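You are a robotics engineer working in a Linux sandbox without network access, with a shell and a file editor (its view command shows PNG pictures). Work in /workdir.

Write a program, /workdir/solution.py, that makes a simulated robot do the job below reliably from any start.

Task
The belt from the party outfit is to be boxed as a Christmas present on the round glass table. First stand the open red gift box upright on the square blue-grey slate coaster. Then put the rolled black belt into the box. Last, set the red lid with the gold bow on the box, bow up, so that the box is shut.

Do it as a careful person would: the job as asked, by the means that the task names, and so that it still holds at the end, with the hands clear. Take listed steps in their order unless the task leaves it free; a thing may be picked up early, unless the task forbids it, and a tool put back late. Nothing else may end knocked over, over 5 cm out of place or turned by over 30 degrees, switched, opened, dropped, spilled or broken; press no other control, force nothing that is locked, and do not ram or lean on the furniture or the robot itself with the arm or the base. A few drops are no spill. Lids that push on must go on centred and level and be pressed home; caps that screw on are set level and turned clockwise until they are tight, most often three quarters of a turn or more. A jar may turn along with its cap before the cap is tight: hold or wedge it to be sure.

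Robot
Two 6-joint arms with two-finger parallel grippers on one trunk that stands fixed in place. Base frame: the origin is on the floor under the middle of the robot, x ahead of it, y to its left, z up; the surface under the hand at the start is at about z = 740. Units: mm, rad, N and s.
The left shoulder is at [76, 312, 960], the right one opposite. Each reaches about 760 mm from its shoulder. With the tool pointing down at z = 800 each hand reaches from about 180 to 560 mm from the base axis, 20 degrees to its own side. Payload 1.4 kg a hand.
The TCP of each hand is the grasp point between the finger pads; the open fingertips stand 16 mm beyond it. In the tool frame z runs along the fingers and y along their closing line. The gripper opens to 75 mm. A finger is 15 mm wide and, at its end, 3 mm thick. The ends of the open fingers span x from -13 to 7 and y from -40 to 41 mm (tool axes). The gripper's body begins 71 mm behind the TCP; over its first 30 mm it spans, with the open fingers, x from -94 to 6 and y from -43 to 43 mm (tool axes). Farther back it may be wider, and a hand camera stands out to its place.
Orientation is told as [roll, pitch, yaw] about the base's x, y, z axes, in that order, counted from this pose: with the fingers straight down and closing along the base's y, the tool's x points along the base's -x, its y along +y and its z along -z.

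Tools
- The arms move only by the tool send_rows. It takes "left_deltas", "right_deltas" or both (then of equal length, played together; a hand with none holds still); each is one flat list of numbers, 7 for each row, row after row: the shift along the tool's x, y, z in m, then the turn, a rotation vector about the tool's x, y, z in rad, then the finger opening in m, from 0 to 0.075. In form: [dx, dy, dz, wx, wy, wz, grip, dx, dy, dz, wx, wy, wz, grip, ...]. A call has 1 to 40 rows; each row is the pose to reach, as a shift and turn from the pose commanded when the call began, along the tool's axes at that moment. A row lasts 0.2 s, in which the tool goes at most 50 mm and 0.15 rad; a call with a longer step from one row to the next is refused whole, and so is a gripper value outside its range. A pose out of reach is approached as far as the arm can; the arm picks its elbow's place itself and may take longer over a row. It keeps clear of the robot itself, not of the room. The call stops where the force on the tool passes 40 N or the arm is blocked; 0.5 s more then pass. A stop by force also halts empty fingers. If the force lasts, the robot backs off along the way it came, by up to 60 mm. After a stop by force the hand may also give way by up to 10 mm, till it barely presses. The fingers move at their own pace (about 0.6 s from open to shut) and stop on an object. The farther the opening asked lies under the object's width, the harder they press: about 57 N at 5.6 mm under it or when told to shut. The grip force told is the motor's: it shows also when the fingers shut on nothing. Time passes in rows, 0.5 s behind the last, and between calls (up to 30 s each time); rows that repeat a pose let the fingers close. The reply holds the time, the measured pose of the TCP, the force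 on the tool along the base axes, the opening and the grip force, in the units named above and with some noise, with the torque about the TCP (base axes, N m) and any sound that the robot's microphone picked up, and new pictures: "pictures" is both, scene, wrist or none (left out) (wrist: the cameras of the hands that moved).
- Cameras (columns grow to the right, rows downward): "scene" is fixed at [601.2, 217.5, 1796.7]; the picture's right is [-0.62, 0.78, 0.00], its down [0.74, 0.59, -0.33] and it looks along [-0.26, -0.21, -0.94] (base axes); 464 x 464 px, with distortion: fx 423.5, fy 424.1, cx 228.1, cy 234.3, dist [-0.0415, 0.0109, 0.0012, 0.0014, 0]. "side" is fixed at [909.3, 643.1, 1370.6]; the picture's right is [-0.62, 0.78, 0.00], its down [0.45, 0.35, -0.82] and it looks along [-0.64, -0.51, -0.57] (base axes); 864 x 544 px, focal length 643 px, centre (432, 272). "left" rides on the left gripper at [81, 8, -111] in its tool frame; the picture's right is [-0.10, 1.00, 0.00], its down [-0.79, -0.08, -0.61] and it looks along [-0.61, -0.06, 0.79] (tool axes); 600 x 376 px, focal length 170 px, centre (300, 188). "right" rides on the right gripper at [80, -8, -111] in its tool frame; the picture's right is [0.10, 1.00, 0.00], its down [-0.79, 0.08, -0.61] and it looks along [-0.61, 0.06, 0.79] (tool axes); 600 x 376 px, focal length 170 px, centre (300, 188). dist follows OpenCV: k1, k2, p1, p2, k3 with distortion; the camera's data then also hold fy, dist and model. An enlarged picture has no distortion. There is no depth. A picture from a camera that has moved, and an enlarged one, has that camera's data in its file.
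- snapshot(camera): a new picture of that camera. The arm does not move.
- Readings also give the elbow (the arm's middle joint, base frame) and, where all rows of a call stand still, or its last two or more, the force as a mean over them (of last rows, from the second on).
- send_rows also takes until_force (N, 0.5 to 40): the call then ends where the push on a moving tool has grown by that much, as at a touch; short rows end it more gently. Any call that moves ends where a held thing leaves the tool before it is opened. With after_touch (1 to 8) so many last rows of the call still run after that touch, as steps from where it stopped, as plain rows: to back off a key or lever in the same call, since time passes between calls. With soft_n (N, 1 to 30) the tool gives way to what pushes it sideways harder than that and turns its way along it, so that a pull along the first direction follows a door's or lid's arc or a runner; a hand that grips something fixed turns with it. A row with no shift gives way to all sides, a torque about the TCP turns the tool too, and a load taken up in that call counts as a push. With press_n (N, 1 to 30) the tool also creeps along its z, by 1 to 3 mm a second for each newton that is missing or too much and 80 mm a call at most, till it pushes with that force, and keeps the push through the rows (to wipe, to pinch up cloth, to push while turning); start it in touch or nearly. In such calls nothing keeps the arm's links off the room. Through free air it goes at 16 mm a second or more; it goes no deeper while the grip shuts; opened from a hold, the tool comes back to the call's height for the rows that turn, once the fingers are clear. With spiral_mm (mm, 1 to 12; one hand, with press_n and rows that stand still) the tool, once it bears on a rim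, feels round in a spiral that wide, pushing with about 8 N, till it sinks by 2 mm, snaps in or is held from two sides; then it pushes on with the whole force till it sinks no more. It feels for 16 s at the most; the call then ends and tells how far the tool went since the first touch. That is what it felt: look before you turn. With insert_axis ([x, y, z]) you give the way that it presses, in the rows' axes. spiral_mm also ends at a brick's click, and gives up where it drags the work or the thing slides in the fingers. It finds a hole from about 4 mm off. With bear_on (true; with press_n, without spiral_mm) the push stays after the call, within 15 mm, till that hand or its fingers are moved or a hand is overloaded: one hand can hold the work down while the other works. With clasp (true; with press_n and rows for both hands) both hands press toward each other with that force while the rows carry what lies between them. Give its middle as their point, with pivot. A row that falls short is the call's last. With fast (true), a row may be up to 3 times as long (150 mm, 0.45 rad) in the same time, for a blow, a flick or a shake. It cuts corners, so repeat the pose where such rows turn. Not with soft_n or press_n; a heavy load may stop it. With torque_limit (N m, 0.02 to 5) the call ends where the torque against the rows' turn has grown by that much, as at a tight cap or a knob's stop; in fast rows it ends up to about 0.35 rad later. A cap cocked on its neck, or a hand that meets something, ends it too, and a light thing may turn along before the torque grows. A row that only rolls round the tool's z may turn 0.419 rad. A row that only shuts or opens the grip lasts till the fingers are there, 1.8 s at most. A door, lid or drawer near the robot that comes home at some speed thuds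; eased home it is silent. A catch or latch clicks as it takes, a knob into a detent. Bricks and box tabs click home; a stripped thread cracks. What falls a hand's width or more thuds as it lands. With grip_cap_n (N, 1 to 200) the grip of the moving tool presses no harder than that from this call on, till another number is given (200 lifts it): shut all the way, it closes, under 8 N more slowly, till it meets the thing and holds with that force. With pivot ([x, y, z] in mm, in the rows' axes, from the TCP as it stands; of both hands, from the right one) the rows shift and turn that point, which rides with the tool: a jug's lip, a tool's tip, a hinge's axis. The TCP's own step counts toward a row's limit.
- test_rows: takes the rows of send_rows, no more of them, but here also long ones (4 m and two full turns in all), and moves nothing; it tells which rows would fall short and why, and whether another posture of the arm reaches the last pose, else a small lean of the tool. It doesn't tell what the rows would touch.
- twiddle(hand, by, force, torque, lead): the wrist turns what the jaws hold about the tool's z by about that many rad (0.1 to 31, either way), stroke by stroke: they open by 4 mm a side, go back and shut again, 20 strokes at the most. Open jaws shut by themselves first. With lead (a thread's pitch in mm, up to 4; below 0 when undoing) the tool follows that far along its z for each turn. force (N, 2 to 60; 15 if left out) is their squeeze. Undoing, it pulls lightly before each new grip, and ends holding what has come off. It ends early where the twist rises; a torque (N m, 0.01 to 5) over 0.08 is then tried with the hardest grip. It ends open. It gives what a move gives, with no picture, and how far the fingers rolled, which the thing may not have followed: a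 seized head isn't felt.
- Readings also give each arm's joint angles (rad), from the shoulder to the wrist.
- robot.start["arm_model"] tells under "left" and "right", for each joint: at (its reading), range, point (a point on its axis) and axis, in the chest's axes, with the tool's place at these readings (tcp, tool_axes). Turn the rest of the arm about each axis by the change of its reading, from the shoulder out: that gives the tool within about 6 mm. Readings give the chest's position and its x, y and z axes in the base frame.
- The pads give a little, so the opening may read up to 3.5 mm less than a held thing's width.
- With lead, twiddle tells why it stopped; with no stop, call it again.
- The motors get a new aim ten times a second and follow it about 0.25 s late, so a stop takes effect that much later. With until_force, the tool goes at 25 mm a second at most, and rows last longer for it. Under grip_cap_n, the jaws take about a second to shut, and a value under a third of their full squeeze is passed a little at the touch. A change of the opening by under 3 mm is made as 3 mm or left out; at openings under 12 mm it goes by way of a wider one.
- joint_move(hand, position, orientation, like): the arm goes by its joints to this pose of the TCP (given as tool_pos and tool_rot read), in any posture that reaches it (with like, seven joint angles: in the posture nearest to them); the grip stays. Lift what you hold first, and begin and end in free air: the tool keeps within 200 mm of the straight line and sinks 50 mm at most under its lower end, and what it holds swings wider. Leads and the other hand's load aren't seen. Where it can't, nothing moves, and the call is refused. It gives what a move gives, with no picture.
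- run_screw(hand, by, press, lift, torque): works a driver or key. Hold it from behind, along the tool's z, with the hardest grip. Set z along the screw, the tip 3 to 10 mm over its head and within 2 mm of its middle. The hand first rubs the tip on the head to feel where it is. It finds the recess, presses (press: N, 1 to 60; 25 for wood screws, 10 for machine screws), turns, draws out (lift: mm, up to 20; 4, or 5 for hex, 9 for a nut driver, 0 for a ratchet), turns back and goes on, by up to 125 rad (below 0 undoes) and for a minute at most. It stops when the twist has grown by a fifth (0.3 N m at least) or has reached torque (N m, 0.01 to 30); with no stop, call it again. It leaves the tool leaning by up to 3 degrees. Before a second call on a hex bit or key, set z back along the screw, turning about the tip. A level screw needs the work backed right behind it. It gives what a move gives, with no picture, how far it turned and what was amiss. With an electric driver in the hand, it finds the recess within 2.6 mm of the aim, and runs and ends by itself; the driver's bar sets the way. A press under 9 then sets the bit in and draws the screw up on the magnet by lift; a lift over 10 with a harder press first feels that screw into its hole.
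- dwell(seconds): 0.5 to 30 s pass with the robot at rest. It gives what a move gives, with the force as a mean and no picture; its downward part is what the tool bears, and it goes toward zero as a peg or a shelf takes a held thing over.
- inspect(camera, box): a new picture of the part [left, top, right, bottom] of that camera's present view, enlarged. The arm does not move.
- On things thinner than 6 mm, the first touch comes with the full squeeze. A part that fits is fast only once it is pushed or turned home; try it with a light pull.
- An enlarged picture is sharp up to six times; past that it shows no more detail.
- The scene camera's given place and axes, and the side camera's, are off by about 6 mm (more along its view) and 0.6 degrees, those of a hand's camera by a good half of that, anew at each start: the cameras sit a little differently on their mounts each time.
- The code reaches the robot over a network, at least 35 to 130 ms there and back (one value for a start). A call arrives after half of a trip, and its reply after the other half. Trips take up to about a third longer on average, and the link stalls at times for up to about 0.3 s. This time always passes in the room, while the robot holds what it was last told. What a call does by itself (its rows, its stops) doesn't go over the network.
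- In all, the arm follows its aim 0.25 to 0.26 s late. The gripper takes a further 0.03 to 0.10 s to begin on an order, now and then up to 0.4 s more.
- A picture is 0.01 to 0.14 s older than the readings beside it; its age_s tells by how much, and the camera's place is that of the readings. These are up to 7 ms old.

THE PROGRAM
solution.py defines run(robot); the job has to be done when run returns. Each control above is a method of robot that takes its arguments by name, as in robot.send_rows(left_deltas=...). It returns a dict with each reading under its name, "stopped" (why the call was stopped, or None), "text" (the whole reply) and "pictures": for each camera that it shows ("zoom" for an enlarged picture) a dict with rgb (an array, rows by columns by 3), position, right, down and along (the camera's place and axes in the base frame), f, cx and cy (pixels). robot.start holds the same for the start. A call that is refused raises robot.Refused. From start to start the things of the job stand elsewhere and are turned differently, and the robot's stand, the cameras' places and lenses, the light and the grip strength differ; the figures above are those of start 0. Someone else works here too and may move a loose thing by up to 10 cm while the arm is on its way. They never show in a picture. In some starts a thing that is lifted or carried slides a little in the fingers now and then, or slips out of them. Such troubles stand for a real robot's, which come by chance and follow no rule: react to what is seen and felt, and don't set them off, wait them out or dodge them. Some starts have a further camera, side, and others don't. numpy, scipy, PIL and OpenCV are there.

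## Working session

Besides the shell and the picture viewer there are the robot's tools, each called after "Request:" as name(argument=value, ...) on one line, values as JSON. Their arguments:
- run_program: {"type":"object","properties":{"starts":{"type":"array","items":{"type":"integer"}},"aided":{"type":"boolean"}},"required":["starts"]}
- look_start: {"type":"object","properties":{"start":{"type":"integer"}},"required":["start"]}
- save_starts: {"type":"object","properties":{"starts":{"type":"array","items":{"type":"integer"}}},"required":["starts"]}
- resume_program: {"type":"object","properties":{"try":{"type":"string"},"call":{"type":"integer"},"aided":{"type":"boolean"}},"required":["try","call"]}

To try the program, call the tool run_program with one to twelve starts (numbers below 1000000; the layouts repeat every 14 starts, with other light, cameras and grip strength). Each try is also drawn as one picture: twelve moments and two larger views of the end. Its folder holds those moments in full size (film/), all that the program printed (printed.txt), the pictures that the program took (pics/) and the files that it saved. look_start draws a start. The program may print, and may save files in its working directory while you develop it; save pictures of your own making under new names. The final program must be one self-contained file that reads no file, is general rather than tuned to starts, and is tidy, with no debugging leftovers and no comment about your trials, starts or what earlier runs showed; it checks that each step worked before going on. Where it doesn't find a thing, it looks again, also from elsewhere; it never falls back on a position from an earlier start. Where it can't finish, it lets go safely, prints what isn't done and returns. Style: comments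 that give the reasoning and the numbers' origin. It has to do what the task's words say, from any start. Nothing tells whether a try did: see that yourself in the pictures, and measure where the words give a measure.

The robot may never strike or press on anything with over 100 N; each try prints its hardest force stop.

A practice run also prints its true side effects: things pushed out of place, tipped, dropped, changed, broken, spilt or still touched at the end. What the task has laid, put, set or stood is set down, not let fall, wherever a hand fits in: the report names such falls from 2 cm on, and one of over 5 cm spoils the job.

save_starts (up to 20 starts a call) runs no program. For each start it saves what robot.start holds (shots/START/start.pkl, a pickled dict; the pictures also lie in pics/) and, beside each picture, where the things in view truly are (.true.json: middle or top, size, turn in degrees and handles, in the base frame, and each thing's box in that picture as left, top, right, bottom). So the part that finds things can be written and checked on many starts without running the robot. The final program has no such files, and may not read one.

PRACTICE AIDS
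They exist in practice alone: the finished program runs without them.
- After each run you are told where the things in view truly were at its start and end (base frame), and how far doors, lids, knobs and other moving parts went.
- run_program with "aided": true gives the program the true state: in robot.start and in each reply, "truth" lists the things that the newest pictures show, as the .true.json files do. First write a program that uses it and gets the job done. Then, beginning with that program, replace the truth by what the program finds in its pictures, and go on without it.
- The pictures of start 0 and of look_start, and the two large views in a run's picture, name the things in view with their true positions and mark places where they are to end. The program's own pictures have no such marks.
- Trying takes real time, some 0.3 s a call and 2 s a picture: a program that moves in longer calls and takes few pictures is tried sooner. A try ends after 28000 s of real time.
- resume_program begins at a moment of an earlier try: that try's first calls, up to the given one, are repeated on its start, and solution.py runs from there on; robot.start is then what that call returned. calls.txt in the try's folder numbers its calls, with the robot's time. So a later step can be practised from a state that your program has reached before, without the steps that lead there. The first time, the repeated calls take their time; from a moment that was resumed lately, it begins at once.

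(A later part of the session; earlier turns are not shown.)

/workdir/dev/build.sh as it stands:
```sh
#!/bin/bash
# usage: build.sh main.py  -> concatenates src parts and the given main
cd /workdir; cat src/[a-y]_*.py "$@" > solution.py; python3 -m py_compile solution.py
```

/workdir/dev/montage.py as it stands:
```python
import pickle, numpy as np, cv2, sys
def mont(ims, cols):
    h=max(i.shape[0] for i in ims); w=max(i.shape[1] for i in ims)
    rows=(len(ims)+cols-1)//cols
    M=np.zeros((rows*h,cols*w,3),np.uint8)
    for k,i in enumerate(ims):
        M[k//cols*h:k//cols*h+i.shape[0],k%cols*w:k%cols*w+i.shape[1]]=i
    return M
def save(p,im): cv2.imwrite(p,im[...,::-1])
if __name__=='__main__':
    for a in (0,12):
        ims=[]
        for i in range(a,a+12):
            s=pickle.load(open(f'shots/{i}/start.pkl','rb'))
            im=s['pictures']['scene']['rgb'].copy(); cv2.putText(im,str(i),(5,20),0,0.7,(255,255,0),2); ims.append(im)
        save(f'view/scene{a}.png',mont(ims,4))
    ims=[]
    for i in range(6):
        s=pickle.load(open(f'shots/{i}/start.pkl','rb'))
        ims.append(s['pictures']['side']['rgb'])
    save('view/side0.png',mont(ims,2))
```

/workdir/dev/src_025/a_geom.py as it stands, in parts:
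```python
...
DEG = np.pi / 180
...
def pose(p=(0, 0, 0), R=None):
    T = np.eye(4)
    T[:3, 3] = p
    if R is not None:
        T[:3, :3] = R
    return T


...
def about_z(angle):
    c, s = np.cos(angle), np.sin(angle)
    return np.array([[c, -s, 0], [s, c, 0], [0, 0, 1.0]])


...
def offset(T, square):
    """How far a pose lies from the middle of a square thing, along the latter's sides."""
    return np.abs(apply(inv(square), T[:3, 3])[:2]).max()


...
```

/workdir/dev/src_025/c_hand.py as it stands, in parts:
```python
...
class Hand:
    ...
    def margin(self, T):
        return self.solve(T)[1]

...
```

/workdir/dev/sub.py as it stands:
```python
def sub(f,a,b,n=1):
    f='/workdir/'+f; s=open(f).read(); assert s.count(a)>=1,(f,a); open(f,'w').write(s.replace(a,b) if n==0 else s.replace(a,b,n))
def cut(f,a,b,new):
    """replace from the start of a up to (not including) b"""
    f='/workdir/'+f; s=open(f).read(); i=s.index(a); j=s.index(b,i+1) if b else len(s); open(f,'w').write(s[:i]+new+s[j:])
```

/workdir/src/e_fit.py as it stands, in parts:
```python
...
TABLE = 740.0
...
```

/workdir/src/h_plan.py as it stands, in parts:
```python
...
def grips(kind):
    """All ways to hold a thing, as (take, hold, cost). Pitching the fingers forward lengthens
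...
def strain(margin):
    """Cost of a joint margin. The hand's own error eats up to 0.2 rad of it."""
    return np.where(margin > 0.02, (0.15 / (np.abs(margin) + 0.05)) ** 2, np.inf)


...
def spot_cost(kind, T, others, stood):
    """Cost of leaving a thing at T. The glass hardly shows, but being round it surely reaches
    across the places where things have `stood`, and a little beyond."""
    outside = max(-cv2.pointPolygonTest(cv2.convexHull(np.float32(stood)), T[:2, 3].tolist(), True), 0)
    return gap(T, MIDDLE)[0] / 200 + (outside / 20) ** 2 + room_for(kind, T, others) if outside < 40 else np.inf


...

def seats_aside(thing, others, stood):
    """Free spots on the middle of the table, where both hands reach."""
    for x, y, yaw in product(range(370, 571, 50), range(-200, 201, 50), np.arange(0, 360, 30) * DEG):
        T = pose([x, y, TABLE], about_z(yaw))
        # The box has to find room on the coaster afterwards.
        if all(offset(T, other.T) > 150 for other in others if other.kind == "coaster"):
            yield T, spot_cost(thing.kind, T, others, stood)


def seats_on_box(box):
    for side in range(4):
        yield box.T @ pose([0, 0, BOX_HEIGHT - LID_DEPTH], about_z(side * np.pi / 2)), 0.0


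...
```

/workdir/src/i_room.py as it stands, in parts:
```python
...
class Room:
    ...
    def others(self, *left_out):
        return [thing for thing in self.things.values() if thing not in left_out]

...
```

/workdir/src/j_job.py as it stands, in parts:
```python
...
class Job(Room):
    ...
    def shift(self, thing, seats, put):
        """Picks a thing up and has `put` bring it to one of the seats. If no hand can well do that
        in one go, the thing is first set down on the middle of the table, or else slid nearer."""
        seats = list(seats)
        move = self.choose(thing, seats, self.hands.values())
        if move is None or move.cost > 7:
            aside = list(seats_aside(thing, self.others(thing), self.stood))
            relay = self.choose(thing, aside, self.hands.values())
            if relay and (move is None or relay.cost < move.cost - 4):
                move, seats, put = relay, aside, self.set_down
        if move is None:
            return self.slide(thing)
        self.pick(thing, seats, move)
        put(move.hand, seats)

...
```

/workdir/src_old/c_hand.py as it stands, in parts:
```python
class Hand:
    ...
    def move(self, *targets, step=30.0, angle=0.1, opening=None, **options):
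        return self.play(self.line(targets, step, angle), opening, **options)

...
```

```bash
cd /workdir && cat src/e_fit.py
```

```text
# ---------------------------------------------------------------- fitting models to edges

# The things, measured in enlarged pictures (mm). Each has its origin under its middle.
TABLE = 740.0
BOX_HALF, BOX_HEIGHT, BOX_RIM, BOX_ROUND = 65.3, 97.1, 1.2, 1.2
BOX_WALL, BOX_FLOOR, BELT_HOLE, LID_DEPTH = 3.3, 4.0, 21.0, 26.0
LID_HALF, LID_HEIGHT, LID_ROUNDS, RIBBON_HALF = 69.2, 30.1, (0.85, 4.5, 2.9), 9.4
COASTER_HALF, COASTER_HEIGHT = 47.0, 4.0
BOW_TURN, BOW_HALF_LENGTH, BOW_HALF_WIDTH, BOW_TOP = 8 * DEG, 45.0, 9.2, 52.0
# The belt is a spiral that ends on its x axis; the buckle is a wire frame standing on edge.
BELT_END, BELT_PITCH, BELT_TURNS, BELT_THICK = 43.2, 5.03, 4.25, 3.3
BELT_FOOT, BELT_HEIGHT = 1.4, 35.0
BUCKLE = np.array([[45.3, -12.0, 35.6], [77.3, 4.3, 35.6]])
BUCKLE_TURN, BUCKLE_HEIGHT, BUCKLE_WIRE = 27.0 * DEG, 34.0, 4.5

# A finger's outline as its own hand's camera sees it, from the pad's plane outward (tool
# frame): two lines on its back, two on its front edge. Triangulated from pictures.
FINGER_LINES = np.array([[[6.7, 2.99, 11.8], [6.6, 6.33, -6.5]], [[7.15, 5.26, -8.75], [6.3, 19.88, -42.56]],
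                         [[-2.0, 0.19, 15.95], [-16.85, 0.01, -0.1]], [[-21.6, 0.37, -5.4], [-43.2, 1.83, -29.3]]])

SIDES = np.array([[1.0, 0, 0], [0, 1.0, 0], [-1.0, 0, 0], [0, -1.0, 0]])
STANDING = np.array([30, 30, 0.3, 0.002, 0.002, 0.3])    # what a fit may change, as sigmas:
FREE = np.array([30, 30, 30, 0.3, 0.3, 0.3])             # shift in mm, then turn in rad


class Thing:
    def __init__(self, kind, T):
        self.kind, self.T = kind, T

    @property
    def place(self):
        return self.T[:3, 3]

    def seen(self, *views):
        """The share of its edge points that the last fit found; a handful proves nothing."""
        return sum(self.found[view] for view in views) / max(sum(self.due[view] for view in views), 25)


def aloft(thing):
    """Whether a thing is off the table. Its size in a picture tells its height within 10 mm."""
    return thing.place[2] > TABLE + 35


def straight(a, b, outward, spacing=4.0, trim=3.0):
    """Sample points along an edge, with its direction and the side away from the red."""
    length = np.linalg.norm(b - a)
    s = np.linspace(trim, length - trim, max(3, int(length / spacing)))[:, None]
    along = (b - a) / length
    return a + s * along, np.tile(along, (len(s), 1)), np.tile(outward, (len(s), 1))


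def skyline(a, b, n1, n2, radius, eye):
    """The outline of the rounded edge a-b between two faces, if it is one from `eye`."""
    a, b = a - radius * (n1 + n2), b - radius * (n1 + n2)
    normal = unit(np.cross(b - a, eye - a))
    normal *= np.sign(normal @ (n1 + n2))
    if min(normal @ n1, normal @ n2) < 0:
        return []
    return [straight(a + radius * normal, b + radius * normal, normal, trim=3.0 + radius)]


def block_outline(half, height, rounds, eye):
    """Outline of a square block whose lower, upright and, if given, upper edges are rounded by `rounds`."""
    edges = []
    for n, t in zip(SIDES, np.roll(SIDES, -1, axis=0)):
        a, b = half * (n - t), half * (n + t)
        edges += skyline(b, b + height * UP, n, t, rounds[1], eye)
        edges += skyline(a, b, n, -UP, rounds[0], eye)
        for radius in rounds[2:]:
            edges += skyline(a + height * UP, b + height * UP, n, UP, radius, eye)
    return edges


def coil(angle):
    """Points on the foot of the belt's middle line, with its direction and the way outward."""
    out = np.c_[np.cos(angle), np.sin(angle), 0 * angle]
    return out * (BELT_END + BELT_PITCH * angle[:, None] / (2 * np.pi)), np.cross(UP, out), out


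def belt_edges(eye):
    """The tops of the turns, the outline of the outermost one, and the buckle's wire."""
    foot, along, out = coil(-np.arange(0.1, 2 * np.pi * BELT_TURNS - 0.2, 0.17))
    lines = [(foot + BELT_HEIGHT * UP, along, out)]
    # The strap's end and its loop bulge out near the buckle, so the outline leaves that part out.
    foot, along, out = coil(-np.arange(0.5, 2 * np.pi - 0.2, 0.06))
    foot = foot + BELT_THICK / 2 * out + BELT_FOOT * UP
    facing = np.sum((eye - foot) * out, -1) > 0
    outline = [(foot[facing], along[facing], out[facing])]
    outline += [straight(foot[k], foot[k] + (BELT_HEIGHT - BELT_FOOT) * UP, out[k], 2.5) for k in np.flatnonzero(facing[1:] != facing[:-1])]
    across, drop = about_z(BUCKLE_TURN)[:, 1], BUCKLE_HEIGHT * UP
    wires = [straight(a, b, across, 2.0, 5.0) for a, b in (BUCKLE, BUCKLE - drop, (BUCKLE[1], BUCKLE[1] - drop))]
    hidden = [behind_block(wire[0], eye, np.eye(4), [-42, -42, 0], [42, 42, BELT_HEIGHT]) for wire in wires]
    return {"line": lines, "dark": outline, "wire": [[part[~hid] for part in wire] for wire, hid in zip(wires, hidden)]}


def box_edges(eye):
    """The red card ends at the inside of the rim, where the white lining begins. From a low
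    camera the far rim is too thin to show, and the lining meets the background."""
    edges = {"red": block_outline(BOX_HALF, BOX_HEIGHT, [BOX_ROUND] * 2, eye), "step": []}
    for n, t in zip(SIDES, np.roll(SIDES, -1, axis=0)):
        outer, inner = (half * np.array([n - t, n + t]) + BOX_HEIGHT * UP for half in (BOX_HALF, BOX_HALF - BOX_RIM))
        across, above = BOX_HALF - eye @ n, eye[2] - BOX_HEIGHT
        if across < 0:
            edges["red"].append(straight(*inner, -n if above > 0 else UP))
        elif above > across:
            edges["red"] += [straight(*inner, -n), straight(*outer, n)]
        elif above > 8:
            edges["step"].append(straight(*inner, n))
    return edges


def model_edges(kind, eye):
    """Edges of a thing that show from `eye`, all in its own frame, by their look."""
    if kind == "belt":
        return belt_edges(eye)
    if kind == "finger":
        return {"dark": [straight(*line, out * SIDES[1], 1.2, 1.0) for line, out in zip(FINGER_LINES, (1, 1, -1, -1))]}
    if kind == "coaster":
        return {"step": block_outline(COASTER_HALF, COASTER_HEIGHT, [0.5] * 3, eye)}
    if kind == "box":
        return box_edges(eye)
    edges = block_outline(LID_HALF, LID_HEIGHT, LID_ROUNDS, eye)
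    # The flat ribbon runs along the lid's y axis; the bow hides its middle.
    if eye[2] > LID_HEIGHT + 20:
        edges += [straight(*np.array([[x * RIBBON_HALF, y * far, LID_HEIGHT + 0.4] for far in (24, 66)]), -x * SIDES[0])
                  for x in (-1, 1) for y in (-1, 1)]
    return {"red": edges}


def extent(kind):
    """Half width and height of the block that a thing fills."""
    return {"box": (BOX_HALF, BOX_HEIGHT), "lid": (LID_HALF, LID_HEIGHT),
            "coaster": (COASTER_HALF, COASTER_HEIGHT), "belt": (BELT_END * 0.85, BELT_HEIGHT)}[kind]


def behind_block(points, eye, T, low, high):
    """Which points are hidden from `eye` by the block low..high of frame T."""
    origin, ends = apply(inv(T), eye), apply(inv(T), points)
    ray = ends - origin
    ray = np.where(np.abs(ray) < 1e-9, 1e-9, ray)
    s1, s2 = (np.asarray(low) - origin) / ray, (np.asarray(high) - origin) / ray
    enter, leave = np.minimum(s1, s2).max(-1), np.maximum(s1, s2).min(-1)
    return (enter < leave) & (enter < 1) & (leave > 0)


def through_opening(points, eye, box):
    inner = BOX_HALF - BOX_WALL
    return behind_block(points, eye, box.T, [-inner, -inner, BOX_HEIGHT], [inner, inner, BOX_HEIGHT + 0.1])


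def neighbours(thing, things):
    """The things that may hide this one or lie behind it. Where lid and box would stand in
    each other's place, one of them isn't there, so neither may excuse the other's edges."""
    def clash(other):
        return {thing.kind, other.kind} == {"lid", "box"} and not (aloft(thing) or aloft(other)) and gap(thing.T, other.T)[0] < 125

    return [other for other in things if other is not thing and other.kind in ("box", "lid", "belt") and not clash(other)]


def unhidden(thing, points, eye, others):
    """Which of a thing's points none of the others hides from `eye`."""
    clear = np.ones(len(points), bool)
    # A lid that is carried, or is on the box, has nothing in front of it.
    for other in [] if thing.kind == "lid" and aloft(thing) else others:
        half, height = extent(other.kind)
        hidden = behind_block(points, eye, other.T, [-half - 1, -half - 1, 0], [half + 1, half + 1, height + 1])
        if (thing.kind, other.kind) == ("belt", "box"):
            # What lies in the box shows through its opening.
            within = np.abs(apply(inv(other.T), points)[:, :2]).max(1) < half - BOX_WALL
            hidden &= ~(within & through_opening(points, eye, other))
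        clear &= ~hidden
    return clear


def before_red(points, eye, others):
    """Which points have red card behind them, where a red edge doesn't show."""
    backed, far = np.zeros(len(points), bool), eye + 10 * (points - eye)
    for other in (t for t in others if t.kind != "belt"):
        half, height = extent(other.kind)
        hit = behind_block(far, eye, other.T, [-half - 2, -half - 2, -2], [half + 2, half + 2, height + 1])
        if other.kind == "box" and apply(inv(other.T), eye)[2] > height:
            hit &= ~through_opening(far, eye, other)
        backed |= hit
    return backed


def edge_samples(view, thing, things):
    """Model points that should show in the picture, for each look: in the thing's frame, as
    pixels, the edges' normals in the picture, and the pixels per mm along these."""
    eye, others = view.T[:3, 3], neighbours(thing, things)
    for look, edges in model_edges(thing.kind, apply(inv(thing.T), eye)).items():
        if not edges:
            continue
        local, along, outward = map(np.concatenate, zip(*edges))
        points = apply(thing.T, local)
        uv = view.project(points)
        tangent = view.project(apply(thing.T, local + along)) - uv
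        normal = unit(tangent)[:, ::-1] * [-1, 1]
        spread = np.sum(normal * (view.project(apply(thing.T, local + outward)) - uv), -1)
        # The tops of the belt's turns are flat strips, which a low camera sees foreshortened.
        scale = np.abs(spread) if look == "line" else view.f[0] / np.maximum(view.depth(points), 1)
        keep = view.shows(points) & unhidden(thing, points, eye, others) & (scale > (0.8 if look in ("line", "wire") else 0))
        if look == "red":
            # The ribbon's edges lie on top of the lid, whatever is behind that.
            keep &= (local[:, 2] > extent(thing.kind)[1]) | ~before_red(points, eye, others)
            # An edge seen end on has its points crowded on a few pixels; they are thinned out.
            density = np.minimum(np.linalg.norm(tangent, axis=1) / (0.6 * scale), 1)
            keep &= np.diff(np.floor(np.cumsum(density)), prepend=0) > 0
        if keep.sum() >= 5:
            yield look, local[keep], uv[keep], (normal * np.sign(spread)[:, None])[keep], scale[keep]


def edge_strength(look, colour):
    """How strongly each sample of some colour profiles shows an edge, in units of the least
    strength that stands out from a picture's grain. Profiles run outward."""
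    def slope(values, blur, order=1):
        return ndimage.gaussian_filter1d(values, blur, axis=1, order=order)

    if look == "line":
        return -slope(np.log(colour.mean(-1) + 15), 3.6, 2) / 0.002
    if look == "wire":
        # Shiny metal may be brighter or darker than its background, but has an edge on each side.
        change, half = np.linalg.norm(slope(np.log(colour + 15), 1.5), axis=-1), int(round(BUCKLE_WIRE / 2 / 0.25))
        return np.sqrt(np.roll(change, half, axis=1) * np.roll(change, -half, axis=1)) / 0.025
    if look == "dark":
        return slope(np.log(colour.mean(-1) + 10), 2.0) / 0.012
    if look == "step":
        return np.linalg.norm(slope(colour, 2.0), axis=-1)
    # Red minus green is linear in the pixel values, so blur does not shift its edge.
    red = redness(colour)
    inner, outer = ndimage.maximum_filter1d(red, 7, axis=1, origin=3), ndimage.minimum_filter1d(red, 7, axis=1, origin=-3)
    strength = -slope(colour[..., 0] - colour[..., 1], 1.6) / 1.5
    return np.where((inner > 0.16) & (outer < 0.33) & (inner > outer + 0.1), strength, np.minimum(strength, 0.99))


def find_edges(view, look, uv, normal, reach, scale):
    """Searches `reach` pixels to either side of each point: (the edge's offset, whether found)."""
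    # Lines and wires have a known width and are sampled every 0.25 mm; edges every half pixel.
    pace = 0.25 * scale if look in ("line", "wire") else np.full(len(uv), 0.5)
    count = int(np.max(reach / pace)) + 14
    steps = pace[:, None] * np.arange(-count, count + 1)
    line = uv[:, None] + steps[..., None] * normal[:, None]
    across = normal[:, None, ::-1] * [-1, 1]
    strength = edge_strength(look, sum(view.sample(line + k * across) for k in (-1.0, 0.0, 1.0)) / 3)
    peak = (strength >= np.roll(strength, 1, axis=1)) & (strength > np.roll(strength, -1, axis=1))
    # Among edges that are strong enough, the nearest is the likeliest.
    out = np.abs(steps) / reach[:, None]
    score = np.minimum(strength, 4 + 0.1 * strength) * peak * (out <= 1) * (1 - 0.5 * out ** 2) * view.inside(line)
    rows, best = np.arange(len(uv)), np.clip(np.argmax(score, axis=1), 1, 2 * count - 1)
    a, b, c = (strength[rows, best + k] for k in (-1, 0, 1))
    fine = np.clip(0.5 * (a - c) / np.minimum(a - 2 * b + c, -1e-6), -0.5, 0.5)
    return steps[rows, best] + pace * fine, score[rows, best] > 1


def fit(views, things, loose, reaches):
    """Moves things and cameras until the models lie on the pictures' edges.

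    `loose` lists what may move, as (members, sigma): each group moves as one, about its first
    member, and sigma is what is to be expected (shifts in mm, then turns in rad). `reaches`
    are the search widths in mm, round by round. Each thing then has, per view, `due` (edge
    points that should show) and `found` (those that were found in place)."""
    slot = {id(m): k for k, (members, _) in enumerate(loose) for m in members}
    leaders = [members[0] for members, _ in loose]
    firsts = [m.T.copy() for m in leaders]
    stiffness = np.concatenate([sigma for _, sigma in loose]) ** -2.0
    for reach_mm in reaches:
        marks = []
        for view, thing in product(views, things):
            for look, local, uv, normal, scale in edge_samples(view, thing, things):
                # The belt's turns are 5 mm apart, so a wider search would jump to the next one.
                reach = np.maximum(2.0, scale * (min(reach_mm, 2.0) if thing.kind == "belt" and look != "wire" else reach_mm))
                offset, found = find_edges(view, look, uv, normal, reach, scale)
                marks.append((view, thing, local, uv + offset[:, None] * normal, normal, found, reach, scale))
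        for tighten in (1.0, 0.6, 0.4, 0.3, 0.3):
            H = np.diag(stiffness)
            drift = [[*(m.T[:3, 3] - T[:3, 3]), *turn_vector(m.T @ inv(T))] for m, T in zip(leaders, firsts)]
            g = -stiffness * np.concatenate(drift)
            for thing in things:
                thing.due, thing.found = dict.fromkeys(views, 0), dict.fromkeys(views, 0)
            for view, thing, local, mark, normal, found, reach, scale in marks:
                points = apply(thing.T, local)
                uv = view.project(points)
                miss = np.sum((mark - uv) * normal, -1)
                noise = np.hypot(0.4, 0.25 * scale)     # px: the edge finder's and the model's
                # Errors along one edge go together, so each point counts as 3 times that noise.
                weight = found / (1 + (miss / np.maximum(noise, 0.5 * tighten * reach)) ** 2) ** 2 / (3 * noise) ** 2
                pull = np.stack([np.sum((view.project(points + 0.1 * e) - uv) * normal, -1) for e in np.eye(3)], -1) * 10
                J = np.zeros((len(points), len(loose), 6))
                for member, sign in ((thing, 1), (view, -1)):
                    if id(member) in slot:
                        k = slot[id(member)]
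                        J[:, k] += sign * np.hstack([pull, np.cross(points - leaders[k].T[:3, 3], pull)])
                J = J.reshape(len(points), -1)
                H += J.T @ (weight[:, None] * J)
                g += J.T @ (weight * miss)
                thing.due[view] += len(points)
                thing.found[view] += np.sum(found & (np.abs(miss) < 2 * noise))
            for (members, _), step in zip(loose, np.linalg.solve(H, g).reshape(-1, 6)):
                pivot = members[0].T[:3, 3]
                motion = pose(pivot + step[:3], turn(step[3:])) @ pose(-pivot)
                for m in members:
                    m.T = motion @ m.T
    return np.sqrt(np.diag(np.linalg.inv(H))).reshape(-1, 6)


def fit_best(views, things, loose, reaches, judge, movers, starts):
    """Tries `fit` from one start after the other, till `judge` gives a good share, and keeps
    the best. A start is a motion of the movers. The last try searches only narrowly, which
    can't be led astray by edges in the background."""
    firsts, tried = [(m, m.T) for members, _ in loose for m in members], []
    for motion, widths in chain(zip(starts, repeat(reaches)), [(pose(), reaches[-3:])]):
        for m in movers:
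            m.T = motion @ m.T
        fit(views, things, loose, widths)
        if judge() > 0.8:
            return
        tried.append((judge(), [(m, m.T) for m, _ in firsts]))
        for m, T in firsts:
            m.T = T
    for m, T in max(tried, key=lambda t: t[0])[1]:
        m.T = T
    fit(views, things, loose, reaches[-1:])


def jog(views, things, members, frame, searches):
    """A start for a fit: the motion of the members that lays the red things' outlines on
    red-to-other edges. Each search is a wide grid and then a fine one, and is given by how far
    it goes along and about the axes of `frame`, three of the six at most."""
    firsts, total = [m.T for m in members], pose()
    reds = {view: np.clip((redness(view.rgb) - 0.2) / 0.2, 0, 1) for view in views}
    for spans, (size, count) in product(searches, ((1.0, 7), (0.2, 3))):
        ticks = np.linspace(-1, 1, 2 * count + 1)
        grid = np.stack(np.meshgrid(*[ticks if span else [0.0] for span in spans]), -1).reshape(-1, 6)
        R, shift = Rotation.from_rotvec(size * (grid * spans)[:, 3:]).as_matrix(), size * (grid * spans)[:, None, :3]
        nearest, score = np.abs(grid).sum(1) < 1.5 / count, np.zeros(len(grid))
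        for view, thing in product(views, things):
            if (view in members) == (thing in members):
                continue
            for _, local, uv, normal, _ in (s for s in edge_samples(view, thing, things) if s[0] == "red"):
                points, normal = apply(inv(frame) @ thing.T, local[::2]), normal[::2]
                points = points @ R.transpose(0, 2, 1) + shift if thing in members else (points - shift) @ R
                moved = view.project(apply(frame, points))
                # Blurred by about one step of the grid, no edge can fall between two steps.
                blur = 1 + 0.6 * np.median(np.linalg.norm(moved[nearest] - uv[::2], axis=-1), axis=1).max()
                soft = cv2.GaussianBlur(reds[view], (0, 0), blur)
                inner, outer = moved - 1.5 * blur * normal, moved + 1.5 * blur * normal
                contrast = (view.sample(inner, soft) - view.sample(outer, soft)) * view.inside(inner) * view.inside(outer)
                score += np.maximum(contrast, -0.1).sum(1)
        best = np.argmax((np.maximum(score, 0) + 1) * (1 - 0.1 * np.sum(grid ** 2, -1)))
        total = frame @ pose(shift[best, 0], R[best]) @ inv(frame) @ total
        for m, T in zip(members, firsts):
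            m.T = total @ T
    for m, T in zip(members, firsts):
        m.T = T
    return total


def belt_shifts(view, belt, reach, rise):
    """Starts for a fit, as a spiral also fits one turn off, though only half as well: no shift,
    then those up to `reach` sideways and `rise` up or down that suit the picture best."""
    yield pose()
    light = cv2.GaussianBlur(np.log(view.rgb.mean(-1) + 15), (0, 0), 1.2)
    ticks = [np.arange(-int(far / 1.5), int(far / 1.5) + 1) * 1.5 for far in (reach, reach, rise)]
    shifts = np.stack(np.meshgrid(*ticks), -1).reshape(-1, 3)
    score = -0.02 * np.linalg.norm(shifts, axis=1)
    for look, local, _, normal, scale in edge_samples(view, belt, []):
        if look != "wire":
            uv = view.project(apply(belt.T, local[::2]) + shifts[:, None])
            step = (normal * scale[:, None])[::2] * (BELT_PITCH / 2 if look == "line" else 1.2)
            inner, middle, outer = (view.sample(uv + k * step, light) for k in (-1, 0, 1))
            contrast = middle - (inner + outer) / 2 if look == "line" else outer - inner
            score += (np.clip(contrast, -0.15, 0.15) * view.inside(uv)).sum(1)
    for _ in range(4):
        best = shifts[np.argmax(score)]
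        score[np.linalg.norm(shifts - best, axis=1) < 4] = -np.inf
        yield pose(best)
```

```bash
cd /workdir && cat dev/spy.py dev/m1.py dev/t1.py dev/h7.py dev/sub.py; ls runs | tail -20
```

```text
import time as _time, traceback as _tb
np.set_printoptions(precision=1,suppress=True,linewidth=190)
NAMES={'gift box':'box','gift box lid':'lid','slate coaster':'coaster','rolled belt':'belt'}
class Spy:
    def __init__(s,robot):
        s._r=robot; s.start=robot.start; s.Refused=robot.Refused; s.truth={}; s.n=0; s.last=None; s._take(robot.start); s._f=None if type(robot).__name__=='Replay' else open('replies.pkl','wb'); s._rec('start',{},robot.start)
    def _rec(s,k,kw,r):
        if s._f:
            import pickle; q=dict(r); q['pictures']={c:{a:b for a,b in p.items() if a!='rgb'} for c,p in r.get('pictures',{}).items()}; pickle.dump((k,kw,q),s._f); s._f.flush()
    def _take(s,r):
        for t in r.get('truth') or []:
            if 'centre' in t and t['name'] in NAMES:
                k=NAMES[t['name']]; o=s.truth.get(k); s.truth[k]=t
                held=[h.load.kind for h in ALLHANDS if h.load]
                if o and k not in held and (np.linalg.norm(np.subtract(o['centre'],t['centre']))>25 or abs(o['tilt']-t['tilt'])>15): print('   !! moved',s.n,k,o['centre'],t['centre'],'yaw',o['yaw'],t['yaw'],'tilt',t['tilt'],[np.round(h.T[:3,3]).tolist() for h in ALLHANDS])
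    def __getattr__(s,k):
        f=getattr(s._r,k)
        def g(**kw):
            r=f(**kw); s.n+=1; s._take(r); s._rec(k,kw,r)
            if k=='send_rows':
                s.last=r
                if r['stopped'] or 'out of reach' in r['text'] or 'sound' in r['text'].lower() or 'thud' in r['text']: print('   !!',s.n,r['stopped'],[l for l in r['text'].split('\n') if not l.startswith(('left_','right_','chest','time'))])
            return r
        return g
SPY=None
ALLHANDS=[]; _hi0=Hand.__init__
def _hinit0(s,*a): _hi0(s,*a); ALLHANDS.append(s)
Hand.__init__=_hinit0
def _draw(view,things,tag):
    im=view.rgb.copy(); im[view.blind>0,2]=im[view.blind>0,2]*.7+60
    im=im.astype(np.uint8).copy()
    for t in things:
        for p in [p for e in edge_samples(view,t,things) for p in e[2]]: cv2.circle(im,(int((p[0]-.5)*16),int((p[1]-.5)*16)),10,(0,255,0) if t.kind!='lid' else (0,255,255),-1,cv2.LINE_AA,4)
    cv2.putText(im,tag,(4,30),0,0.5,(255,255,0),1)
    cv2.imwrite(f'o{getattr(view,"n",SPY.n):03d}.jpg',im[...,::-1],[cv2.IMWRITE_JPEG_QUALITY,88])
_pic=Room.picture
def _picture(s,*a,**k):
    v=_pic(s,*a,**k); v.n=SPY.n; return v
Room.picture=_picture
_fit=fit; LAST={}
def fit(views,things,loose,reaches):
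    sp=_fit(views,things,loose,reaches)
    LAST['s']=' '.join(f"{t.kind[:3]}:"+'/'.join(f"{t.found[v]}of{t.due[v]}" for v in views) for t in things if sum(t.due.values())>0); LAST['sp']=sp[0]*[1,1,1,57,57,57]
    for v in views: _draw(v,things,_tb.extract_stack()[-2].name)
    return sp
def _ps(T): return f"{T[:3,3]} y{yaw_of(T)/DEG:.1f} t{tilt_of(T)/DEG:.1f}"
def _tr(kind):
    t=SPY.truth.get(kind); return f"true {t['centre']} y{t['yaw']} t{t['tilt']} foot {t['foot_top_z'][0]}" if t else ''
def _wrap(cls,name,after):
    f=getattr(cls,name)
    def g(s,*a,**k):
        pre=[(x.T.copy(),x.hold) for x in a if isinstance(x,Hand)]
        try: r=f(s,*a,**k)
        except Setback as e: print(f'{SPY.n:3d} {name} SETBACK {e} | {LAST.get("s")}'); raise
        o=after(s,r,a,pre)
        if o: print(f'{SPY.n:3d} {name} {o}')
        return r
    setattr(cls,name,g)
def _E(h,pre): return f"{h.name[0]} dE {h.T[:3,3]-pre[0][0][:3,3]} {gap(h.T,pre[0][0])[1]/DEG:.1f} E {h.T[:3,3]-h.read[:3,3]} {turn_vector(inv(h.read)@h.T)/DEG} | {LAST['s']} sp {LAST['sp']}"
_wrap(Room,'examine',lambda s,r,a,p:f"{a[0]} {a[2]} {_ps(r[0].T) if r else 'no '+_ps(a[1])} | {f'{r[0].seen(r[1]):.2f} of {r[0].due[r[1]]}' if r else LAST.get('s')}")
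_wrap(Room,'find',lambda s,r,a,p:f"{a[0]} {_ps(s.things[a[0]].T)} {_tr(a[0])}")
_wrap(Room,'survey',lambda s,r,a,p:f"{LAST['s']}\n"+'\n'.join(f"      {k} {_ps(t.T)} {_tr(k)}" for k,t in s.things.items()))
_wrap(Room,'sight',lambda s,r,a,p:_E(a[0],p))
_wrap(Room,'watch_load',lambda s,r,a,p:_E(a[0],p)+f"\n      load {_ps(a[0].load.T)} {_tr(a[0].load.kind)}"+(f" | box {_ps(a[1].T)} {_tr('box')} | rel {_ps(inv(a[1].T)@a[0].load.T)}" if len(a)>1 else ''))
_wrap(Room,'check_load',lambda s,r,a,p:f"d {(inv(p[0][1])@a[0].hold)[:3,3]} {turn_vector(inv(p[0][1])@a[0].hold)/DEG} w{a[0].width} | {LAST['s']} {_ps(a[0].load.T)} {_tr(a[0].load.kind)}")
_wrap(Room,'check_mount',lambda s,r,a,p:f"{a[0].name} {a[0].mount[:3,3]-[80.5,8*a[0].side,-111]} | {LAST['s']}")
def _mv(s,m,a,p):
    if m is None: return f"{a[0].kind} NONE"
    T=a[0].T@m.take; return f"{a[0].kind} {m.hand.name} c{m.cost:.1f} pitch {np.arccos(-T[2,2])/DEG:.0f} m{m.hand.margin(T):.2f}/{m.hand.margin(m.seat@m.hold):.2f} skew {gap(m.take,m.hold)[1]/DEG:.0f} seat {_ps(m.seat)}"
_wrap(Job,'choose',_mv)
_wrap(Room,'track',lambda s,r,a,p:'' if _tb.extract_stack()[-3].name=='check_load' else f"{r} {a[1].kind} {_ps(a[1].T)} {_tr(a[1].kind)} | {LAST['s']}")
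_wrap(Job,'look_at_lid',lambda s,r,a,p:f"rel {_ps(inv(s.things['box'].T)@s.things['lid'].T)} | {LAST['s']} {_tr('lid')}")
_wrap(Room,'gone',lambda s,r,a,p:f"{r} | {LAST['s']}")
_wrap(Hand,'grip',lambda s,r,a,p:f"{s.name[0]} to {a[0]} w{s.width} z{s.T[2,3]:.1f}")
_wrap(Hand,'go',lambda s,r,a,p:f"{s.name[0]} err {s.T[:3,3]-a[-1][:3,3]} {gap(s.T,a[-1])[1]/DEG:.1f} F{s.force}" if VERBOSE else '')
VERBOSE=True
def spied(robot):
    global SPY
    SPY=Spy(robot); return SPY
_run=run
def run(robot):
    import contextlib
    with contextlib.redirect_stdout(open('log.txt','w',buffering=1)): _run(spied(robot))
    print(''.join(l[:130].rstrip()+'\n' for l in open('log.txt') if l.startswith(('Setback','GAVE','   !!','Not','Done'))))

# forced detours: slide the belt and the lid once, relay each thing once
_shift=Job.shift; FORCED=set()
def _forced(s,thing,seats,put):
    k=thing.kind
    if k!='box' and (k,'slide') not in FORCED:
        FORCED.add((k,'slide')); print('FORCE slide',k,_ps(thing.T)); s.slide(thing); print('   expected',_ps(thing.T)); return
    if (k,'relay') not in FORCED:
        FORCED.add((k,'relay')); print('FORCE relay',k); return _shift(s,thing,[],None)
    return _shift(s,thing,seats,put)
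Job.shift=_forced
exec(open('/workdir/dev/lib.py').read())
from multiprocessing import Pool
cv2.setNumThreads(1)
class Rb: Refused=Exception
def seats_of(kind,th,J): return list({'box':lambda:seats_on_coaster(th,J.hands),'belt':lambda:seats_in_box(th['box']),'lid':lambda:seats_on_box(th['box'])}[kind]())
def one(i):
    # random layouts in the range of the known ones
    rng=np.random.default_rng(1000+i); s,_=layout(0); r=Rb(); r.start=s; J=Job(r)
    R={'box':((450,740),(90,290)),'coaster':((300,470),(-20,250)),'belt':((270,520),(-290,-90)),'lid':((500,750),(-220,40))}
    while True:
        th={k:Thing(k,pose([rng.uniform(*x),rng.uniform(*y),740],about_z(rng.uniform(0,6.283)))) for k,(x,y) in R.items()}
        J.things=th; big=Thing('box',th['coaster'].T)
        if all(clearance(t.T,(hull_points(k),0),J.others(t))>25 for k,t in th.items()) and all(gap(big.T,th[k].T)[0]>175 for k in('belt','lid')): break
    out=f'{i:3d} '+' '.join(f'{k[:3]}{np.round(t.place[:2]).astype(int)}y{yaw_of(t.T)/DEG:.0f}' for k,t in th.items()); res=[]; stood=[t.place[:2] for t in th.values()]
    for kind in ('box','belt','lid'):
        o=''
        for n in range(4):
            seats=seats_of(kind,th,J); m=J.choose(th[kind],seats,J.hands.values())
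            if m and m.cost<=7: o+=f'{m.hand.name[0]}{m.cost:.1f}'; break
            d=m; t0=time.time(); m=J.choose(th[kind],list(seats_aside(th[kind],J.others(th[kind]),stood)),J.hands.values())
            if d and not (m and m.cost<d.cost-4): m=d; o+=f'{m.hand.name[0]}{m.cost:.1f}'; break
            if not m:
                c,pull=best_pull(th[kind],J.hands.values(),J.others(th[kind]),stood)
                w=min([k+c for h in J.hands.values() for _,k in touches(h,th[kind],pull,J.others(th[kind]))],default=np.inf)
                if not np.isfinite(w): o+='X'; break
                o+=f'S({w:.1f},{time.time()-t0:.1f}s)'; th[kind].T=shifted(th[kind].T,.6*pull); continue
            o+='R'; th[kind].T=m.seat
        res.append(o)
        if not m: break
        th[kind].T=m.seat
        if kind=='belt': del th['belt']
    return out+' | '+' '.join(res)
if __name__=='__main__':
  with Pool(2) as P:
    L=list(P.imap(one,range(int(sys.argv[1]))))
  print(len(L)); print('\n'.join(l for l in L if 'R' in l.split('|')[1] or 'X' in l.split('|')[1] or 'S' in l.split('|')[1] or any(float(x[1:])>6.5 for x in l.split('|')[1].split())))
def sub(f,a,b,n=1):
    f='/workdir/'+f; s=open(f).read(); assert s.count(a)>=1,(f,a); open(f,'w').write(s.replace(a,b) if n==0 else s.replace(a,b,n))
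def cut(f,a,b,new):
    """replace from the start of a up to (not including) b"""
    f='/workdir/'+f; s=open(f).read(); i=s.index(a); j=s.index(b,i+1) if b else len(s); open(f,'w').write(s[:i]+new+s[j:])
023_start5
023_start7
023_start8
023_start9
024_start17
024_start18
025_start17
025_start19
025_start20
025_start21
025_start22
025_start23
025_start24
025_start25
025_start26
025_start27
025_start28
025_start29
026_start30
026_start38
```

```bash
cd /workdir && dev/build.sh && cat dev/lib.py | head -30; sed -e "s/o+='R'; th\[kind\].T=m.seat/o+='R'; print(kind,'direct',d and (d.hand.name,round(d.cost,1)),'relay',m.hand.name,round(m.cost,1),m.seat[:3,3],yaw_of(m.seat)\/DEG); th[kind].T=m.seat/" -e "/^if __name__/,\$d" dev/h7.py > /tmp/h7b.py && echo "print(one(275))" >> /tmp/h7b.py && python3 /tmp/h7b.py
```

```text
import glob,pickle,sys,os,time,json
for _f in sorted(glob.glob('/workdir/src/[a-y]_*.py')): exec(compile(open(_f).read(),_f,'exec'))
sys.path.insert(0,'/workdir/dev')
from montage import mont,save
np.set_printoptions(precision=2,suppress=True,linewidth=170)
NAMES={'gift box':'box','gift box lid':'lid','slate coaster':'coaster','rolled belt':'belt'}
def truth_thing(t):
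    T=pose([*t['centre'][:2],t['foot_top_z'][0]],about_z(t['yaw']*DEG))
    if t['name']=='rolled belt': T=T@pose([-17,0,0]); T[2,3]=round((T[2,3]+1)/4)*4
    return Thing(NAMES[t['name']],T)
def layout(i):
    s=pickle.load(open(f'/workdir/shots/{i}/start.pkl','rb')); th={}
    for f in glob.glob(f'/workdir/shots/{i}/pics/*.true.json'):
        th.update({NAMES[t['name']]:truth_thing(t) for t in json.load(open(f))['things'] if 'centre' in t and t['name'] in NAMES})
    return s,th
def draw(view,things,k=1):
    im=view.rgb.copy(); im[view.blind>0,2]=im[view.blind>0,2]*.7+70
    im=cv2.resize(im.astype(np.uint8),None,fx=k,fy=k,interpolation=cv2.INTER_CUBIC).copy()
    for t in things:
        for p in [p for e in edge_samples(view,t,things) for p in e[2]]: cv2.circle(im,(int((p[0]*k-.5)*16),int((p[1]*k-.5)*16)),12,(0,255,0) if t.kind!='lid' else (0,255,255),-1,cv2.LINE_AA,4)
    return im
belt direct None relay right 2.0 [ 520. -100.  740.] -149.99999999999997
belt direct None relay right 2.0 [ 520. -100.  740.] -120.00000000000001
belt direct None relay right 2.0 [ 520. -100.  740.] -120.00000000000001
belt direct None relay right 2.0 [ 520. -100.  740.] -120.00000000000001
275 box[658 233]y-179 coa[457 213]y-123 bel[ 515 -255]y168 lid[626  32]y153 | l0.5 RRRR l1.4
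```

```bash
cd /workdir && cp -r src dev/src_026 && python3 - <<'E'
exec(open('dev/sub.py').read())
cut('src/h_plan.py','def seats_aside(','def seats_on_box(','''def seats_aside(thing, others, stood, hands, seats):
    """Free spots on the middle of the table; best those from which a hand gets on to one of the seats."""
    spots = [pose([x, y, TABLE], about_z(yaw)) for x, y, yaw in product(range(370, 571, 50), range(-200, 201, 50), np.arange(0, 360, 30) * DEG)]
    # The box has to find room on the coaster afterwards.
    spots = np.array([T for T in spots if all(offset(T, other.T) > 150 for other in others if other.kind == "coaster")])
    take, hold, awkward = map(np.array, zip(*grips(thing.kind)))
    onward, goals = np.full(len(spots), 5.0), np.array([T for T, cost in seats if np.isfinite(cost)])
    for hand in hands if len(goals) and len(spots) else []:
        put = awkward + strain(hand.margin(goals[None] @ hold[:, None])).min(1)
        onward = np.minimum(onward, (put[:, None] + strain(hand.margin(spots[None] @ take[:, None]))).min(0))
    return [(T, spot_cost(thing.kind, T, others, stood) + cost) for T, cost in zip(spots, onward)]


''')
sub('src/j_job.py','''            aside = list(seats_aside(thing, self.others(thing), self.stood))
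''','''            aside = seats_aside(thing, self.others(thing), self.stood, self.hands.values(), seats)
''')
sub('src/j_job.py','relay.cost < move.cost - 4','relay.cost < move.cost - 3')
sub('dev/h7.py','list(seats_aside(th[kind],J.others(th[kind]),stood))','seats_aside(th[kind],J.others(th[kind]),stood,J.hands.values(),seats)')
sub('dev/h7.py','d.cost-4','d.cost-3')
E
sed -e "s/o+='R'; th\[kind\].T=m.seat/o+='R'; print(kind,'direct',d and (d.hand.name,round(d.cost,1)),'relay',m.hand.name,round(m.cost,1),m.seat[:3,3],yaw_of(m.seat)\/DEG); th[kind].T=m.seat/" -e "/^if __name__/,\$d" dev/h7.py > /tmp/h7b.py && echo "print(one(275))" >> /tmp/h7b.py && time python3 /tmp/h7b.py
```

```text
belt direct None relay right 2.6 [470.   0. 740.] -90.00000000000001
275 box[658 233]y-179 coa[457 213]y-123 bel[ 515 -255]y168 lid[626  32]y153 | l0.5 Rl3.4 l1.4
real	0m0.781s
user	0m0.955s
sys	0m0.032s
```

```bash
cd /workdir && time python3 dev/h7.py 400 | cut -c1-170
```

```text
400
  0 box[601 211]y170 coa[335 123]y69 bel[ 340 -139]y-161 lid[716 -11]y89 | l0.4 l3.5 S(3.8,0.6s)r3.5
 22 box[700 230]y58 coa[421 184]y53 bel[ 509 -136]y1 lid[698 -15]y-32 | l0.6 Rl4.6 l2.2
 27 box[663 122]y56 coa[442 233]y-39 bel[ 480 -125]y-132 lid[ 631 -203]y-144 | l0.5 Rl3.4 r1.6
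 39 box[702 186]y-161 coa[430 169]y-41 bel[ 437 -158]y-86 lid[ 623 -134]y-137 | l0.6 Rl3.7 r1.3
 55 box[666 258]y-174 coa[455 152]y-164 bel[ 283 -191]y15 lid[ 509 -189]y-100 | l0.4 l6.8 r1.3
 56 box[717 115]y166 coa[399 181]y-76 bel[ 341 -226]y-149 lid[ 627 -101]y-169 | l1.1 Rl3.4 r1.3
 60 box[653 204]y-58 coa[464 109]y-53 bel[ 392 -239]y-47 lid[737 -64]y129 | l0.4 r3.8 S(3.8,0.5s)l2.5
 63 box[729 251]y107 coa[462 103]y-142 bel[ 486 -275]y-54 lid[ 745 -166]y-100 | l0.7 r3.7 S(4.5,0.5s)r2.9
 66 box[571 223]y10 coa[362 194]y-103 bel[ 389 -134]y164 lid[749 -99]y-61 | l0.3 l3.5 S(4.5,0.7s)r3.9
 70 box[516 204]y-24 coa[384  31]y-126 bel[ 477 -189]y-96 lid[748   9]y152 | l0.3 r3.4 S(3.7,0.6s)l1.9
 73 box[476 130]y30 coa[339 221]y-46 bel[ 520 -258]y-130 lid[739   2]y-92 | l0.3 Rl3.5 S(4.2,0.7s)Rl1.2
 78 box[691 185]y89 coa[444 139]y-82 bel[ 307 -235]y30 lid[536 -30]y-118 | l0.9 Rl3.4 r1.3
 80 box[713 261]y-159 coa[381 249]y128 bel[ 513 -223]y71 lid[707  26]y7 | l0.7 Rl3.8 r2.5
 81 box[579 276]y121 coa[340 229]y76 bel[ 439 -258]y-18 lid[732 -64]y-105 | l0.3 Rl3.5 r7.5
 82 box[729 228]y72 coa[388  -8]y90 bel[ 391 -276]y-159 lid[740 -78]y72 | l0.8 r3.5 r6.7
 83 box[562 185]y81 coa[369 237]y-117 bel[ 332 -200]y-58 lid[ 674 -166]y30 | l0.3 Rl3.4 r1.5
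 84 box[623 112]y-10 coa[435 188]y19 bel[ 321 -257]y133 lid[ 586 -215]y-10 | l0.4 Rl3.5 r1.4
 90 box[680 123]y55 coa[440 207]y65 bel[ 360 -249]y70 lid[ 594 -188]y36 | l0.6 Rl3.5 r1.5
 93 box[601 175]y139 coa[431 192]y142 bel[ 364 -240]y-122 lid[ 677 -116]y176 | l0.3 Rl3.5 r1.5
116 box[721 208]y-167 coa[459 180]y-34 bel[ 450 -116]y-49 lid[616 -25]y89 | l0.7 Rl3.5 l1.9
120 box[616 122]y24 coa[371  73]y-77 bel[ 330 -252]y0 lid[727 -99]y-64 | l0.4 r3.5 S(3.8,0.6s)l3.1
124 box[502 178]y13 coa[381  28]y164 bel[ 424 -221]y-136 lid[750   3]y-159 | l0.3 r3.5 S(3.7,0.6s)r2.0
134 box[602 159]y25 coa[376 233]y132 bel[ 287 -242]y-90 lid[ 527 -159]y58 | l0.3 Rl3.4 r1.4
135 box[712 228]y-174 coa[399 197]y-57 bel[ 434 -255]y45 lid[ 595 -150]y-172 | l0.7 Rl3.7 r1.3
142 box[719 254]y-95 coa[437 160]y-171 bel[ 377 -274]y-38 lid[ 531 -178]y100 | l0.8 Rl3.8 r1.4
147 box[628 231]y-134 coa[345 144]y-86 bel[ 424 -270]y24 lid[731  18]y-46 | l0.4 r3.5 Rr1.2
151 box[668 119]y-144 coa[366 226]y74 bel[ 441 -247]y155 lid[ 672 -132]y-113 | l0.6 Rl3.5 r2.0
154 box[583  95]y117 coa[362 241]y84 bel[ 471 -197]y162 lid[ 649 -168]y-10 | l0.3 Rl3.5 r1.4
163 box[525 269]y-105 coa[383 169]y-77 bel[ 381 -166]y-0 lid[ 730 -197]y81 | l0.3 l3.9 S(4.4,0.6s)r2.7
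182 box[670 160]y-124 coa[403  79]y-41 bel[ 490 -290]y-65 lid[ 700 -103]y-81 | l0.5 r3.4 S(3.7,0.6s)l2.8
185 box[684 248]y9 coa[338 236]y77 bel[ 286 -250]y44 lid[562 -82]y136 | l0.6 Rl3.8 r1.4
187 box[695 151]y113 coa[437 200]y-86 bel[363 -99]y42 lid[ 727 -100]y-89 | l0.6 l3.8 S(4.4,0.6s)r3.5
195 box[646 123]y-33 coa[385 238]y103 bel[ 478 -266]y70 lid[ 667 -159]y-94 | l0.5 Rl3.8 r2.6
207 box[502 179]y-76 coa[311 -12]y-128 bel[ 358 -222]y-56 lid[712 -46]y-78 | l0.4 r3.5 S(3.6,0.7s)l2.3
210 box[590 213]y-18 coa[393 221]y25 bel[ 509 -129]y-26 lid[599  22]y-81 | l0.3 Rl3.5 l1.5
222 box[634 254]y146 coa[415 180]y-29 bel[ 360 -277]y70 lid[523 -40]y-113 | l0.4 Rl3.5 r1.3
224 box[547 277]y-37 coa[389  26]y157 bel[ 325 -175]y-67 lid[749  16]y170 | l0.3 r3.5 S(3.8,0.6s)l2.0
232 box[722 258]y-28 coa[358 244]y81 bel[ 303 -268]y101 lid[ 656 -112]y130 | l0.8 Rl3.5 r1.9
233 box[618 208]y47 coa[374 237]y141 bel[ 395 -250]y-14 lid[ 610 -105]y61 | l0.3 Rl3.8 r1.5
238 box[584 153]y-158 coa[371 225]y-96 bel[ 446 -177]y44 lid[ 749 -174]y-66 | l0.3 Rl3.8 r5.0
244 box[698 186]y-32 coa[342 204]y110 bel[518 -99]y-139 lid[ 741 -204]y-83 | l0.7 r3.9 S(5.5,0.7s)r3.7
261 box[570 137]y176 coa[376  49]y-91 bel[ 463 -188]y129 lid[750 -33]y-73 | l0.3 r3.8 S(4.3,0.5s)l3.3
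272 box[713 159]y128 coa[417 204]y-20 bel[ 486 -219]y50 lid[655 -25]y-48 | l0.8 Rl3.6 l1.7
274 box[580 190]y-167 coa[346  51]y77 bel[ 339 -238]y90 lid[748  15]y-47 | l0.3 r3.8 S(3.6,0.6s)l2.3
275 box[658 233]y-179 coa[457 213]y-123 bel[ 515 -255]y168 lid[626  32]y153 | l0.5 Rl3.4 l1.4
282 box[664 286]y-108 coa[432 239]y82 bel[ 414 -242]y163 lid[583   3]y18 | l0.5 Rl3.4 l1.6
284 box[513 145]y140 coa[310  97]y-147 bel[ 286 -226]y88 lid[737 -64]y101 | l0.4 r4.4 S(4.2,0.7s)l4.5
294 box[505 205]y-6 coa[342 111]y19 bel[ 469 -168]y-104 lid[ 749 -163]y-101 | l0.3 r3.5 S(4.5,0.6s)r2.9
302 box[598 226]y84 coa[397 179]y88 bel[ 306 -258]y22 lid[583  35]y63 | l0.3 Rl3.5 r1.5
306 box[569 281]y-169 coa[412 235]y73 bel[ 497 -184]y58 lid[669 -40]y-52 | l0.3 Rl3.6 l2.0
308 box[589 289]y-146 coa[409 177]y88 bel[ 494 -223]y-91 lid[ 719 -199]y99 | l0.3 Rl3.4 r4.2
311 box[669 223]y32 coa[462 186]y-118 bel[ 509 -268]y115 lid[ 622 -145]y-70 | l0.4 Rl3.5 r1.9
317 box[608 104]y-51 coa[334 238]y-172 bel[ 488 -121]y119 lid[ 736 -166]y90 | l0.4 l6.1 S(4.8,0.7s)r3.7
318 box[714 108]y84 coa[430 228]y36 bel[ 488 -158]y85 lid[ 654 -143]y6 | l0.9 Rl3.7 r1.5
320 box[528 221]y-72 coa[434   0]y42 bel[ 498 -253]y146 lid[ 704 -125]y98 | l0.3 r3.7 S(4.3,0.4s)l3.4
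329 box[640 184]y-78 coa[369 195]y-6 bel[ 282 -108]y-102 lid[ 732 -106]y94 | l0.4 l3.6 S(4.7,0.6s)r3.8
330 box[610 150]y54 coa[326 153]y141 bel[ 519 -147]y-139 lid[745 -72]y-106 | l0.5 r3.5 S(4.1,0.6s)r2.7
337 box[705 127]y-28 coa[461 216]y42 bel[ 318 -222]y178 lid[ 725 -218]y82 | l0.8 l3.7 S(4.4,0.7s)r2.7
338 box[639 154]y110 coa[340 191]y-136 bel[ 441 -174]y49 lid[738 -59]y-60 | l0.5 r3.9 S(3.8,0.6s)Rl1.1
341 box[729 249]y48 coa[462 228]y-46 bel[ 483 -122]y65 lid[ 696 -103]y72 | l0.8 Rl3.5 r2.6
346 box[678 275]y64 coa[382 -15]y-37 bel[ 390 -226]y88 lid[ 739 -117]y84 | l0.6 r3.8 S(4.4,0.6s)r3.3
355 box[499 132]y-76 coa[353  48]y157 bel[ 400 -161]y81 lid[743 -70]y128 | l0.4 r3.7 S(3.9,0.6s)r3.6
356 box[489 174]y121 coa[336 242]y-28 bel[ 331 -137]y-92 lid[738   8]y-57 | l0.3 l3.5 Rl1.1
357 box[523 115]y128 coa[359 218]y-60 bel[ 404 -207]y85 lid[ 665 -157]y13 | l0.3 Rl3.5 r1.4
366 box[693 175]y130 coa[369 237]y-77 bel[ 399 -251]y167 lid[ 564 -149]y5 | l0.6 Rl3.4 r1.4
368 box[538 147]y-106 coa[331 238]y156 bel[ 357 -242]y-40 lid[733 -43]y-39 | l0.4 Rl3.4 r4.0
370 box[672 191]y66 coa[417 225]y96 bel[ 506 -148]y92 lid[640  21]y-11 | l0.5 Rl3.6 l1.5
372 box[668 225]y-101 coa[443 227]y-140 bel[ 477 -231]y111 lid[ 621 -176]y121 | l0.5 Rl3.5 r1.7
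379 box[611 237]y-27 coa[372 233]y137 bel[ 466 -261]y-113 lid[527 -12]y-75 | l0.3 RRRR l1.2
real	1m55.855s
user	3m44.777s
sys	0m2.398s
```

```bash
cd /workdir && sed -i 's/one(275)/one(379)/' /tmp/h7b.py && python3 /tmp/h7b.py
```

```text
belt direct None relay right 3.0 [ 470. -200.  740.] -59.99999999999999
belt direct None relay right 3.0 [ 470. -200.  740.] 0.0
belt direct None relay right 3.0 [ 470. -200.  740.] 0.0
belt direct None relay right 3.0 [ 470. -200.  740.] 0.0
379 box[611 237]y-27 coa[372 233]y137 bel[ 466 -261]y-113 lid[527 -12]y-75 | l0.3 RRRR l1.2
```

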